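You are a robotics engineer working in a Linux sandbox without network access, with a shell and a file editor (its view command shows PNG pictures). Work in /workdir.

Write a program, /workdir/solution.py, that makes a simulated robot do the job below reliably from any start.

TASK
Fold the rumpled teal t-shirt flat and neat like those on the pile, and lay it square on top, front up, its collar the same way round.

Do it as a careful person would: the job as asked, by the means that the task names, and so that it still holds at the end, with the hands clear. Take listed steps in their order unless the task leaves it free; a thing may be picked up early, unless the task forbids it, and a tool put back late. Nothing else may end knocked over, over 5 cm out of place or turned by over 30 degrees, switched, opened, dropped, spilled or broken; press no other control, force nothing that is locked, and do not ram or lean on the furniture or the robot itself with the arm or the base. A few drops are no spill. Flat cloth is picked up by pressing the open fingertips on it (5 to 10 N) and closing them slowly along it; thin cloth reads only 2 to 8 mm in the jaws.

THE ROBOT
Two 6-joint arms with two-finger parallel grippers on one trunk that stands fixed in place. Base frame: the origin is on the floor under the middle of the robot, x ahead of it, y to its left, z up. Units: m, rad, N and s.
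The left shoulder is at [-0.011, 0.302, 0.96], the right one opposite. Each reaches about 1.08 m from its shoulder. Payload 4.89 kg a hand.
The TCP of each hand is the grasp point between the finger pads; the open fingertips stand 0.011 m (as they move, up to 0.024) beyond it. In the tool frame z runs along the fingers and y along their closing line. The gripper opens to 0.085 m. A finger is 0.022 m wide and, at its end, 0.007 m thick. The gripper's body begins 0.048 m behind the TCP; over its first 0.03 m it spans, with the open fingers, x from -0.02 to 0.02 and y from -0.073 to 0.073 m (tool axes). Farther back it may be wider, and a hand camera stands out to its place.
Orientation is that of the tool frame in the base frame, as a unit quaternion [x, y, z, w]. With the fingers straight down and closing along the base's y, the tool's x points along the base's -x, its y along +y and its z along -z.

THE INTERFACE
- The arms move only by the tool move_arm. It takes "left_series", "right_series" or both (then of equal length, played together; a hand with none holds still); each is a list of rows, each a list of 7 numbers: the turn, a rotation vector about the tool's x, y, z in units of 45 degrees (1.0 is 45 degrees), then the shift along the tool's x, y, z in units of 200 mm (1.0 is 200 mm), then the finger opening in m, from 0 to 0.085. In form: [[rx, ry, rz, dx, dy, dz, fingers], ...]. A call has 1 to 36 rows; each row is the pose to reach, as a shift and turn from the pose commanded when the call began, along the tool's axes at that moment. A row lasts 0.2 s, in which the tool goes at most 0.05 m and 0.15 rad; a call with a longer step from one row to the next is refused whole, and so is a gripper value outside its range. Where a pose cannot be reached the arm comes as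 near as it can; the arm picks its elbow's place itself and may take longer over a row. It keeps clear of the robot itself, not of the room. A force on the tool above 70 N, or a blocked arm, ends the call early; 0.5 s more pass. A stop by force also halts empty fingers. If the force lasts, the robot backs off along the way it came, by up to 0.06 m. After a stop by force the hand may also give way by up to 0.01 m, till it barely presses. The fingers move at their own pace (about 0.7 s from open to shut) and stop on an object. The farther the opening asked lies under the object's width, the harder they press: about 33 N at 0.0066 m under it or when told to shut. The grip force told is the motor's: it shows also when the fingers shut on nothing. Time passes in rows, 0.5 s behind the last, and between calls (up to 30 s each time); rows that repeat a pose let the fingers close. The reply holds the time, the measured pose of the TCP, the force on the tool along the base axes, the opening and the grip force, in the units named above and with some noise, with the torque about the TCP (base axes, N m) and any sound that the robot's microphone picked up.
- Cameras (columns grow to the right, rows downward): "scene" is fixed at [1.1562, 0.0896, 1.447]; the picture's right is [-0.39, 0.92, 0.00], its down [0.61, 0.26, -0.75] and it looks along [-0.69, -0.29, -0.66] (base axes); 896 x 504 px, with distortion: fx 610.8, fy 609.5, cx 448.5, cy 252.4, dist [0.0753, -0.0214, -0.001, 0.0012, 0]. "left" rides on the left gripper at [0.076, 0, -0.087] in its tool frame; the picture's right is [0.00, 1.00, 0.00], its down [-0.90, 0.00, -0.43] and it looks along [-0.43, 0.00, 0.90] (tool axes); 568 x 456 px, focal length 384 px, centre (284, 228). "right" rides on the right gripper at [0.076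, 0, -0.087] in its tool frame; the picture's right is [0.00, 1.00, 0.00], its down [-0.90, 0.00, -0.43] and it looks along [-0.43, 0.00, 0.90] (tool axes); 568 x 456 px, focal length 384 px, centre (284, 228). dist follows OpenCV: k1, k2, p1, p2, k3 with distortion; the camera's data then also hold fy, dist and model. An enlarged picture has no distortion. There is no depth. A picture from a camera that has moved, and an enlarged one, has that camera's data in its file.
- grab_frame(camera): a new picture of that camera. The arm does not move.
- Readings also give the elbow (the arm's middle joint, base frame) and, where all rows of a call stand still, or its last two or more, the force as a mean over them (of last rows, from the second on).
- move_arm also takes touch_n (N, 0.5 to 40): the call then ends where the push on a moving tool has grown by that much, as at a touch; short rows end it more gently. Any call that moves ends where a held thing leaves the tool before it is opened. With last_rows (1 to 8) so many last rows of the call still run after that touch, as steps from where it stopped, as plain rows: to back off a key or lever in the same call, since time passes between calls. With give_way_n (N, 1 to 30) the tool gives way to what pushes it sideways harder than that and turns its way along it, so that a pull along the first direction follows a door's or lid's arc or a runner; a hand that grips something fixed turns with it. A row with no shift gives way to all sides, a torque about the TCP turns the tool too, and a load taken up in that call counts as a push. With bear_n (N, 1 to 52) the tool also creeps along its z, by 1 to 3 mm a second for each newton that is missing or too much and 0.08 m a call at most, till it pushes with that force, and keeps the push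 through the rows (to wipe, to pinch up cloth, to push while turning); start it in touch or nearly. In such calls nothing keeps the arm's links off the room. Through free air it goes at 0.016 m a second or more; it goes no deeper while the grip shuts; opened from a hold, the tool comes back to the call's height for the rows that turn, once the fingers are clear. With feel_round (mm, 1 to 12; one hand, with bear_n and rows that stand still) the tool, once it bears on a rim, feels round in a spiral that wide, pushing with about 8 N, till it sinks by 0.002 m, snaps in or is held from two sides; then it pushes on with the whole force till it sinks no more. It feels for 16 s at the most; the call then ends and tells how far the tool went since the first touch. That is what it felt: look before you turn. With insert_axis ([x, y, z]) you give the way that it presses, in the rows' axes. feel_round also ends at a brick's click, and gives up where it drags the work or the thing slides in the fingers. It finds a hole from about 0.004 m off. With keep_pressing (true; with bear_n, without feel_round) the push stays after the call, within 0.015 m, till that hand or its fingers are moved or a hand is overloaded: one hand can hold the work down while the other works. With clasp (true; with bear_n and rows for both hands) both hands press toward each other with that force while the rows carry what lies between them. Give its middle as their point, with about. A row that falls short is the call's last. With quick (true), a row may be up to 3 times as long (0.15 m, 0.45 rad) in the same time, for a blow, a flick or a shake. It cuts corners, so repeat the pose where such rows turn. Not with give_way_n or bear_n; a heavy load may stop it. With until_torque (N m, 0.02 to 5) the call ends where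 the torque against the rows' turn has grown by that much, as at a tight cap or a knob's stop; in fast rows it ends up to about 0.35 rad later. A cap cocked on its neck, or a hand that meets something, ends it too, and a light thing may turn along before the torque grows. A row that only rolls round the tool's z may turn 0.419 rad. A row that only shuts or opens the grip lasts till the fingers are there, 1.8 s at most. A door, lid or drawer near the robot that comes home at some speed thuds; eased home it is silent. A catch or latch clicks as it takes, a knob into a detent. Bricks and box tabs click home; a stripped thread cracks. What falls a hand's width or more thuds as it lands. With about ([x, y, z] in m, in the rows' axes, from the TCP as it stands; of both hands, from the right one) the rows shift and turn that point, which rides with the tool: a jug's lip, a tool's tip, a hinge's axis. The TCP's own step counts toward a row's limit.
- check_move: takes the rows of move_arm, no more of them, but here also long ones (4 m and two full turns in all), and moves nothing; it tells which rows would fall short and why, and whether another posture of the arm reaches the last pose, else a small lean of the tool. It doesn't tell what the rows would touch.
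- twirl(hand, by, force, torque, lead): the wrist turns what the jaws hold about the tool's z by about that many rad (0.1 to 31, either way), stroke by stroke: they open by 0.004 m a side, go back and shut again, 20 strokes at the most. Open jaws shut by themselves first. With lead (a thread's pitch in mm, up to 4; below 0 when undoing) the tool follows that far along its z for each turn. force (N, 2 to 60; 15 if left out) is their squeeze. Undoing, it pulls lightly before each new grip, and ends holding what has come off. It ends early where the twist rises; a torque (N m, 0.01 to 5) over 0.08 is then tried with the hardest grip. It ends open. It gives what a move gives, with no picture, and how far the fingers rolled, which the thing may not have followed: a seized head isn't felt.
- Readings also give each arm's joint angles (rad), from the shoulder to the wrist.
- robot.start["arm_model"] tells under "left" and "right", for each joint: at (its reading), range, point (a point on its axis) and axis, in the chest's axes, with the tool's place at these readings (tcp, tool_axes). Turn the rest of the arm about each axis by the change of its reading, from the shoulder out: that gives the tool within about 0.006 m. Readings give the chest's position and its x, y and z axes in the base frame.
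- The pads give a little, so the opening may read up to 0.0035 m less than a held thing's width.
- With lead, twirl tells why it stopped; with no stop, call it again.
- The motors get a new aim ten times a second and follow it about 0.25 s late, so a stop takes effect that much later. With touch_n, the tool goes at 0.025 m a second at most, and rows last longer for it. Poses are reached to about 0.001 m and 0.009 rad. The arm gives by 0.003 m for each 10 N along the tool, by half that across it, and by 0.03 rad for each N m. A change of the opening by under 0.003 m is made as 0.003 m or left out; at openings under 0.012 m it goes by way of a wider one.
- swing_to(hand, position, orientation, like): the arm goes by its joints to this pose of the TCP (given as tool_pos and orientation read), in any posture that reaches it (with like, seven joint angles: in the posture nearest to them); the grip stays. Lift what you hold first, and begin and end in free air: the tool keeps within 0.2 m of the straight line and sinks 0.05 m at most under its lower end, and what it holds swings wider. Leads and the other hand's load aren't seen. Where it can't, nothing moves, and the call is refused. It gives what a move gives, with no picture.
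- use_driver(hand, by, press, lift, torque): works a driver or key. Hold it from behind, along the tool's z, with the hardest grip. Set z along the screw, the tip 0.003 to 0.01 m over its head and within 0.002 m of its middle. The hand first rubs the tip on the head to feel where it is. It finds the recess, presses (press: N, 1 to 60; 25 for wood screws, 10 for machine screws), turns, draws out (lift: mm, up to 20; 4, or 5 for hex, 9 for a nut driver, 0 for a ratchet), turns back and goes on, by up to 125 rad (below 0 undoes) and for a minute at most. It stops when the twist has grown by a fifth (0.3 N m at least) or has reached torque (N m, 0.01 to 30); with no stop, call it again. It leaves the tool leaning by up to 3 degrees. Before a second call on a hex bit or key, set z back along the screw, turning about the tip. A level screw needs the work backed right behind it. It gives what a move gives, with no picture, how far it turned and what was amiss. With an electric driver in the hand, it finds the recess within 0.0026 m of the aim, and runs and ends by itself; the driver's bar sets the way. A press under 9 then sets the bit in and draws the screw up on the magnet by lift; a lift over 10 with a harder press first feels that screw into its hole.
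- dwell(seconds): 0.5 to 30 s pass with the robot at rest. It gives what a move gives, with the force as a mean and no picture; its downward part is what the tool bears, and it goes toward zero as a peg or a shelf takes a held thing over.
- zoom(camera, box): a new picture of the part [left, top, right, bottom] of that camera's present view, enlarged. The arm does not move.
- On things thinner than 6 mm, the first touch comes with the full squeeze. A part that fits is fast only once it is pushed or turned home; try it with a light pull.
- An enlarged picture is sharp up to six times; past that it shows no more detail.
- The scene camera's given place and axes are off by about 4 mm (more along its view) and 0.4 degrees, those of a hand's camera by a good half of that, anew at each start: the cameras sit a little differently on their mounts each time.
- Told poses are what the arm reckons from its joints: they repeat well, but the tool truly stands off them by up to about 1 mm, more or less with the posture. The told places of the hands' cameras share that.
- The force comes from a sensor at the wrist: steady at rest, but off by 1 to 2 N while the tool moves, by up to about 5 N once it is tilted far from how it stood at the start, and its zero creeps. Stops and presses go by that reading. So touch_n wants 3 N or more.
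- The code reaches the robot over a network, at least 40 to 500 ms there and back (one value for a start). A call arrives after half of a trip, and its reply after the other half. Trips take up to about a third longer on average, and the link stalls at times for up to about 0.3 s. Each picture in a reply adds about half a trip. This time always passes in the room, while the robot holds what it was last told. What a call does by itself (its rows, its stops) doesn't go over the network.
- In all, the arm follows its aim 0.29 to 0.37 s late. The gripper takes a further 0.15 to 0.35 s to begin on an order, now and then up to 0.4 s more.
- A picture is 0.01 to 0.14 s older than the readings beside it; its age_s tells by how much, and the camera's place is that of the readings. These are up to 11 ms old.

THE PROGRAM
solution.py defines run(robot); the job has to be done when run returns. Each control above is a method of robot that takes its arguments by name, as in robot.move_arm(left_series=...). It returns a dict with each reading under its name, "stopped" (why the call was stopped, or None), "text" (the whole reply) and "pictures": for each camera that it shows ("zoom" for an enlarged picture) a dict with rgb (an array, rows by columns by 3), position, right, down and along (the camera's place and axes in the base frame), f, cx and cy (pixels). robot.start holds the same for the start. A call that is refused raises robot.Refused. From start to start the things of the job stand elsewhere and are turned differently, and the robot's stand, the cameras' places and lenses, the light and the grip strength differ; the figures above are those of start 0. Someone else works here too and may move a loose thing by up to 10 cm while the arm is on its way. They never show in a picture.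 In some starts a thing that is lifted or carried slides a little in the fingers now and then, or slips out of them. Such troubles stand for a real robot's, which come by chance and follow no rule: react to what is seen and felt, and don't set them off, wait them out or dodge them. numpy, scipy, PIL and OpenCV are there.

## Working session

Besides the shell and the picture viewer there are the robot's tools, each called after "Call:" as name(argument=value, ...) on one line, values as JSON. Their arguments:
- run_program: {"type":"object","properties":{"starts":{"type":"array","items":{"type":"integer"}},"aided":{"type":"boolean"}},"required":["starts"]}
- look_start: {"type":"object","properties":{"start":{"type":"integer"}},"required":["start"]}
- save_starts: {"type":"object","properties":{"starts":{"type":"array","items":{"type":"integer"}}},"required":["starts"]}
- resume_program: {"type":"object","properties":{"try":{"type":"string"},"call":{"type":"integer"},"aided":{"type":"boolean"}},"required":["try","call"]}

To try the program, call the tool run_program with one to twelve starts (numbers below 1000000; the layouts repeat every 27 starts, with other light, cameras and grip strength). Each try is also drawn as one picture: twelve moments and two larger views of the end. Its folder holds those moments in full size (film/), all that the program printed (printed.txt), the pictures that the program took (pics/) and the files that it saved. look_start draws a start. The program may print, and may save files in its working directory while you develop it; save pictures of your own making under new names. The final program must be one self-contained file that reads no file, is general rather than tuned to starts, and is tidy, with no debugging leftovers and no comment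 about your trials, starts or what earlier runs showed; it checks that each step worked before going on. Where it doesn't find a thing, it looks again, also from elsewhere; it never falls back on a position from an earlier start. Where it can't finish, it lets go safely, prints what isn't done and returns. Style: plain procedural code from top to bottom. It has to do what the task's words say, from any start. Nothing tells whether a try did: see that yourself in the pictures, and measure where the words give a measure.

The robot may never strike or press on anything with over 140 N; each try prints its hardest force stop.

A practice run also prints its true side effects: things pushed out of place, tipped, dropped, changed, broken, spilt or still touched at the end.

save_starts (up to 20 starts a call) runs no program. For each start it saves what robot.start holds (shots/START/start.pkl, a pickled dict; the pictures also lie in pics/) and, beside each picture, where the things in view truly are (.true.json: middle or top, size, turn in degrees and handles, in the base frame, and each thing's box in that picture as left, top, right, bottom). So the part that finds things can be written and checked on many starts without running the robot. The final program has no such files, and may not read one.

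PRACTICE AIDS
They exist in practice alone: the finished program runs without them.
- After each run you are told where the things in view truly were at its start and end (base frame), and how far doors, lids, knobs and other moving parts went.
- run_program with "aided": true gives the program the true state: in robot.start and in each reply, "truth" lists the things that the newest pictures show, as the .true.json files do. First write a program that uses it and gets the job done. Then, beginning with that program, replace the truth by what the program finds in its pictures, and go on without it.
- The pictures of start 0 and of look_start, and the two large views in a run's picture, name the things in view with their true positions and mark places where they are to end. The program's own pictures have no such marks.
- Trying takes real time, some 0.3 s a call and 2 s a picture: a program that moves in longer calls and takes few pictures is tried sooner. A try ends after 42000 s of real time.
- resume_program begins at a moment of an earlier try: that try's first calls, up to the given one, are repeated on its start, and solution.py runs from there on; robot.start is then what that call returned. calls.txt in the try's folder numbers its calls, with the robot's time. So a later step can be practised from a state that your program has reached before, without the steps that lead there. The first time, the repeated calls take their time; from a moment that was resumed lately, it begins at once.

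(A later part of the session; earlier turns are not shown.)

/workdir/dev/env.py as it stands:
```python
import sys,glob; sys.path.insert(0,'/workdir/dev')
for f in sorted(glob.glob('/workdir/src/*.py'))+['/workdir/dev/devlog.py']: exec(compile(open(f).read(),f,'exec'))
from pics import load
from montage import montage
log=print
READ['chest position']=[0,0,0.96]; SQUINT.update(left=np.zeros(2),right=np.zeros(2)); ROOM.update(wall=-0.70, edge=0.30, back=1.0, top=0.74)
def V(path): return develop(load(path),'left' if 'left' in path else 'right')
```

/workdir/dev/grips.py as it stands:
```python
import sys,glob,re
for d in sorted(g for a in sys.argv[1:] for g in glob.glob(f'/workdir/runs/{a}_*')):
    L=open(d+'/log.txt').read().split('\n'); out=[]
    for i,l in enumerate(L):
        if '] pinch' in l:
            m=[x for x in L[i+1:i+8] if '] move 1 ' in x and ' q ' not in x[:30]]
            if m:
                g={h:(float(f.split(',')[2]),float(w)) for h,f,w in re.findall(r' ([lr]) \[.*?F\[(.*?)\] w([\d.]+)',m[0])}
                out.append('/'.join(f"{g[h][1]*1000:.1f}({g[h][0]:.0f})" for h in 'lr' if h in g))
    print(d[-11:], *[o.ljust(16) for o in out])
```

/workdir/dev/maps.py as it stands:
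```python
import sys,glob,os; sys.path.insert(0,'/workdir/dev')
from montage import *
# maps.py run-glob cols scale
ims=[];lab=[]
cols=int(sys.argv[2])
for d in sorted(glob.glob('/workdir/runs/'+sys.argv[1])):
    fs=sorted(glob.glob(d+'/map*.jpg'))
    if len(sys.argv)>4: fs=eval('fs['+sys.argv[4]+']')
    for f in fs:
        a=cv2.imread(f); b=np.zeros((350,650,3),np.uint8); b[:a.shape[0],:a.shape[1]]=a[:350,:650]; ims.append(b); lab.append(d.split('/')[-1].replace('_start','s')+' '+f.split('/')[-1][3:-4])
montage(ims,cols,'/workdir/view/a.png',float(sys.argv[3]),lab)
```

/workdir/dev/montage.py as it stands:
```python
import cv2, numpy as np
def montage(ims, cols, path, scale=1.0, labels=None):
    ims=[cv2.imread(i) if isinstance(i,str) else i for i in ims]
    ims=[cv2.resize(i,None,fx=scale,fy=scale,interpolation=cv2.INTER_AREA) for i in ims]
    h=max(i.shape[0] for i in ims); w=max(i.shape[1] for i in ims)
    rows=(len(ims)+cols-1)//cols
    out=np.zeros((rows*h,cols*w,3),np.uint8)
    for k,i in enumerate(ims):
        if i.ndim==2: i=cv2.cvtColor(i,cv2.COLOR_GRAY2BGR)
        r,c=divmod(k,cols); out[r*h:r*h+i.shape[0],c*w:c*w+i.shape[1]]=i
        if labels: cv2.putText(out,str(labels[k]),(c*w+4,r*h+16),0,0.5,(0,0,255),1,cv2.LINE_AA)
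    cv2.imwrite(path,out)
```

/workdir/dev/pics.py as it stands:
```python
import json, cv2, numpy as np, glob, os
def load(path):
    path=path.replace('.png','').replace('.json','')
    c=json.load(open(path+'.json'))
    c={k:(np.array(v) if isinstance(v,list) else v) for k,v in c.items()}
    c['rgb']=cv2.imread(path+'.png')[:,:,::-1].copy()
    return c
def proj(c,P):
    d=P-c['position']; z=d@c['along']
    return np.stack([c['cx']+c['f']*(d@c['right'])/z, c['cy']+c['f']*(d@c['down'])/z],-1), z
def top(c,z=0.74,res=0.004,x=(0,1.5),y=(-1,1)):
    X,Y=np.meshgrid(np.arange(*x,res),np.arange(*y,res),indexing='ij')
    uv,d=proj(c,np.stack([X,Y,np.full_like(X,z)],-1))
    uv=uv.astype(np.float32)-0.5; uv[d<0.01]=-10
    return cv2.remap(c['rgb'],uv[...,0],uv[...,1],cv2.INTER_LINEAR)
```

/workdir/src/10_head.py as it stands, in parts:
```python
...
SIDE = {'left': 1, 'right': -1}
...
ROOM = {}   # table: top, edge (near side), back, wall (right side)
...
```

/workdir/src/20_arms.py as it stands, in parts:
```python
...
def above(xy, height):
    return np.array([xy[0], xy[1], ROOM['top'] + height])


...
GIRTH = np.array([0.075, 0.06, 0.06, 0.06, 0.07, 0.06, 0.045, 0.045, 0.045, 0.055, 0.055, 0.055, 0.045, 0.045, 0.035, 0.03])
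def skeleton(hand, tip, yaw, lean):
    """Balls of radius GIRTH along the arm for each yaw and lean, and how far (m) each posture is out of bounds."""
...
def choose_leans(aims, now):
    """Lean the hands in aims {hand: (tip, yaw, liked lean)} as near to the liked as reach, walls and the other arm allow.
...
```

```bash
cd /workdir; dev/sum 029 'SHORT|STOP|TROUB|MISF|strain|far edge|strip|packet|shift|hang|stacked|back \['; python3 dev/grips.py 029; cat > dev/fin.py <<'EOF'
import sys,glob; sys.path.insert(0,'/workdir/dev')
from montage import *
top=[];side=[];lab=[]
for d in sorted(glob.glob(f'/workdir/runs/{sys.argv[1]}_*')):
    top.append(cv2.imread(sorted(glob.glob(d+'/pics/*left.png'))[-1])[20:380,134:434]); side.append(cv2.resize(cv2.imread(sorted(glob.glob(d+'/pics/*right.png'))[-1])[190:350,100:440][::-1,::-1],(300,141))); lab.append(d.split('/')[-1])
montage([np.vstack(p) for p in zip(top,side)],6,'/workdir/view/b.png',1,lab)
EOF
python3 dev/fin.py 029; python3 dev/maps.py '029_*' 6 0.45 '5:8'
```

```text
--- 029_start1
97.3] far edge 1.568 half .129 bulge .015
113.8] strip [.78 -.126] 1.58 [.68 .266] .92 width .256 taper .001
129.9] packet [.779 -.283] 1.585 [.341 .267] .9
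132.9] shift .32
148.4] strained {'left': ([.666, -.257, 1.]), 'right': ([.895, -.254, 1.])} .015
148.4] strained {'left': ([.667, -.307, 1.12]), 'right': ([.896, -.304, 1.12])} .019
154.6] hanging [.139 .135]
154.6] hang truth H1 H2 neck y [.09 -.112 .002] x [.004 -.04 .019] drop .323 [([.32, -.14]), ([-., .])]
159.0] hang truth H1 H2 neck y [.092 -.109 -.013] x [.011 -.003 .041] drop .314 [([.57, -.17]), ([.98, .51])]
169.8] stacked [.352 .308] .8806080283353009 (([-.179, .172]), [[-139, -139, -138, -143, -148, -150], [139, 142, 150, 153, 157, 157]])
179.4] back [.813 .491]
--- 029_start10
98.5] far edge 1.586 half .128 bulge .011
114.4] strip [.749 -.142] 1.576 [.684 .264] .92 width .252 taper -.009
131.6] packet [.751 -.298] 1.571 [.346 .276] .88
134.4] shift .16
151.3] strained {'left': ([.634, -.263, 1.]), 'right': ([.858, -.263, 1.])} .012
154.1] SHORT right: row 9 (row 9: joint 6 at its end (1 is at the shoulder); short by .007 m and .07 rad)']
154.1] TROUBLE an arm fell short of its aim
--- 029_start11
86.5] far edge 1.573 half .127 bulge .01
101.1] strip [.751 -.143] 1.571 [.684 .264] .91 width .251 taper -.026
116.6] packet [.749 -.295] 1.555 [.351 .264] .91
119.7] shift .04
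133.0] strained {'left': ([.637, -.256, 1.]), 'right': ([.864, -.259, 1.])} .006
136.0] SHORT right: row 11 (row 11: joint 6 at its end (1 is at the shoulder); short by .012 m and .122 rad)']
136.0] TROUBLE an arm fell short of its aim
--- 029_start3
91.4] far edge 1.568 half .125 bulge .007
105.9] strip [.71 -.149] 1.587 [.682 .264] .93 width .255 taper -.008
121.2] packet [.717 -.304] 1.586 [.341 .268] .89
123.8] shift .0
130.5] strained {'left': ([.6 , -.276, 1.]), 'right': ([.833, -.273, 1.])} .011
133.5] SHORT right: row 10 (row 10: joint 6 at its end (1 is at the shoulder); short by .006 m and .07 rad)']
133.5] TROUBLE an arm fell short of its aim
--- 029_start7
16.5] STOP stopped in row 2 (left hand): the force on the tool passed its limit at 94 N (the re
91.2] far edge 1.568 half .121 bulge .015
105.9] strip [.661 -.113] 1.584 [.686 .276] .9 width .259 taper -.008
127.6] packet [.67 -.266] 1.585 [.347 .276] .9
130.3] shift .0
138.8] SHORT left: row 3 (row 3: the arm would meet the other arm; short by .011 m and .017 rad)', 'right hand out of reach, approached as far as the arm can: row 3 (row 3: the arm would meet the othe
138.8] TROUBLE an arm fell short of its aim
--- 029_start9
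99.0] far edge 1.565 half .123 bulge .014
113.9] strip [.716 -.125] 1.579 [.678 .266] .92 width .252 taper -.004
130.0] packet [.717 -.276] 1.585 [.348 .278] .87
132.9] shift .0
139.6] strained {'left': ([.603, -.295, 1.12]), 'right': ([.828, -.292, 1.12])} .006
145.7] hanging [.125 .139]
145.7] hang truth H1 H2 neck y [.115 -.092 -.01] x [-.022 -.022 .019] drop .33 [([-.01, .01]), ([-., .])]
150.1] hang truth H1 H2 neck y [.111 -.081 -.021] x [-.021 -.003 .037] drop .324 [([-. , .01]), ([.42, .81])]
161.0] stacked [.372 .316] .8630223220362048 (([-.193, .177]), [[-135, -136, -138, -142, -147, -145], [145, 149, 154, 162, 167, 157]])
/029_start1 2.4(8)/2.7(11)   3.7(5)/4.4(4)    4.8(3)/12.2(3)   3.1(4)/3.7(4)    6.5(9)/6.1(7)    16.7(20)/8.2(15)
029_start10 2.4(8)/3.2(14)   4.0(7)/4.0(4)    5.1(4)/9.1(3)    3.2(6)/4.0(5)    4.5(12)/6.1(8)   7.7(18)/8.0(17) 
029_start11 2.9(8)/2.9(20)   4.4(5)/4.0(9)    4.4(4)/19.1(8)   4.8(5)/3.5(6)    3.3(10)/3.3(9)   8.8(16)/4.8(15) 
/029_start3 2.4(12)/4.8(18)  3.6(6)/3.6(5)    4.8(7)/4.1(4)    3.2(6)/4.1(4)    4.1(12)/4.1(8)   6.8(20)/7.7(18) 
/029_start7 2.0(6)/4.8(21)   2.8(2)/11.2(6)   5.3(8)/3.9(4)    3.9(6)/4.5(6)    3.1(10)/2.8(9)   49.6(1)          7.6(18)/8.1(20) 
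/029_start9 2.4(8)/14.1(18)  4.0(6)/4.0(4)    3.5(4)/3.3(3)    3.3(6)/3.5(5)    3.3(11)/4.4(6)   7.3(20)/7.7(15) 
```

View /workdir/view/a.png

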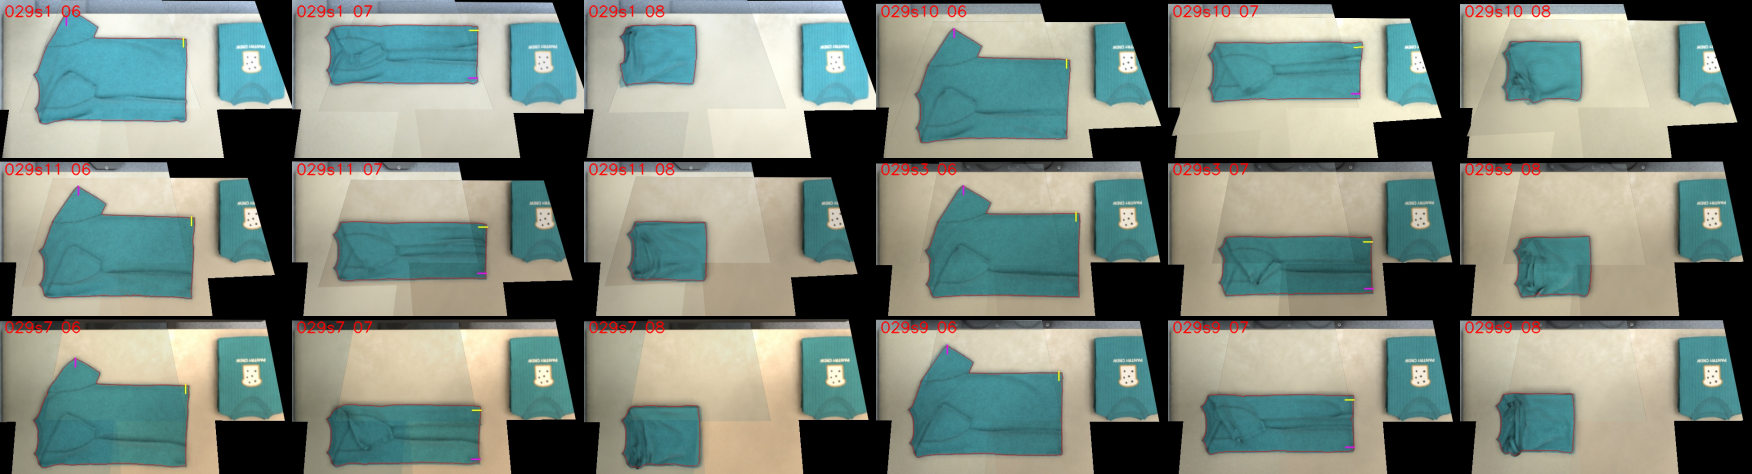

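View /workdir/view/b.png

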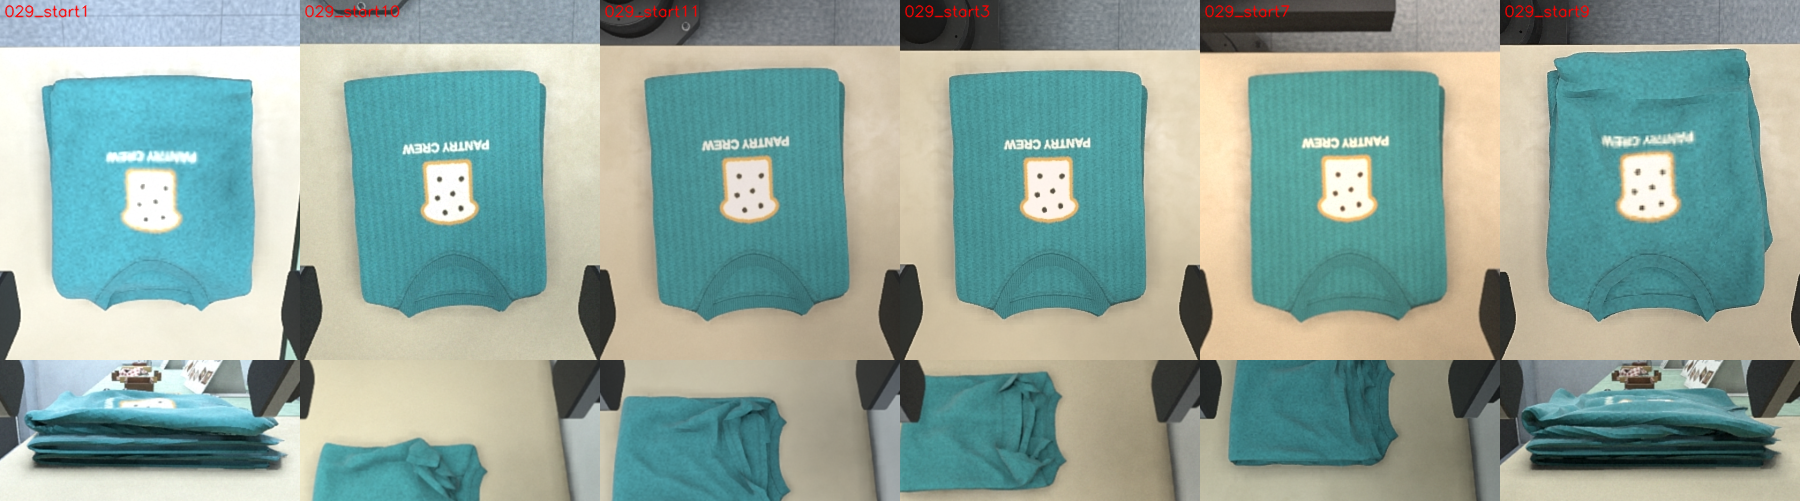

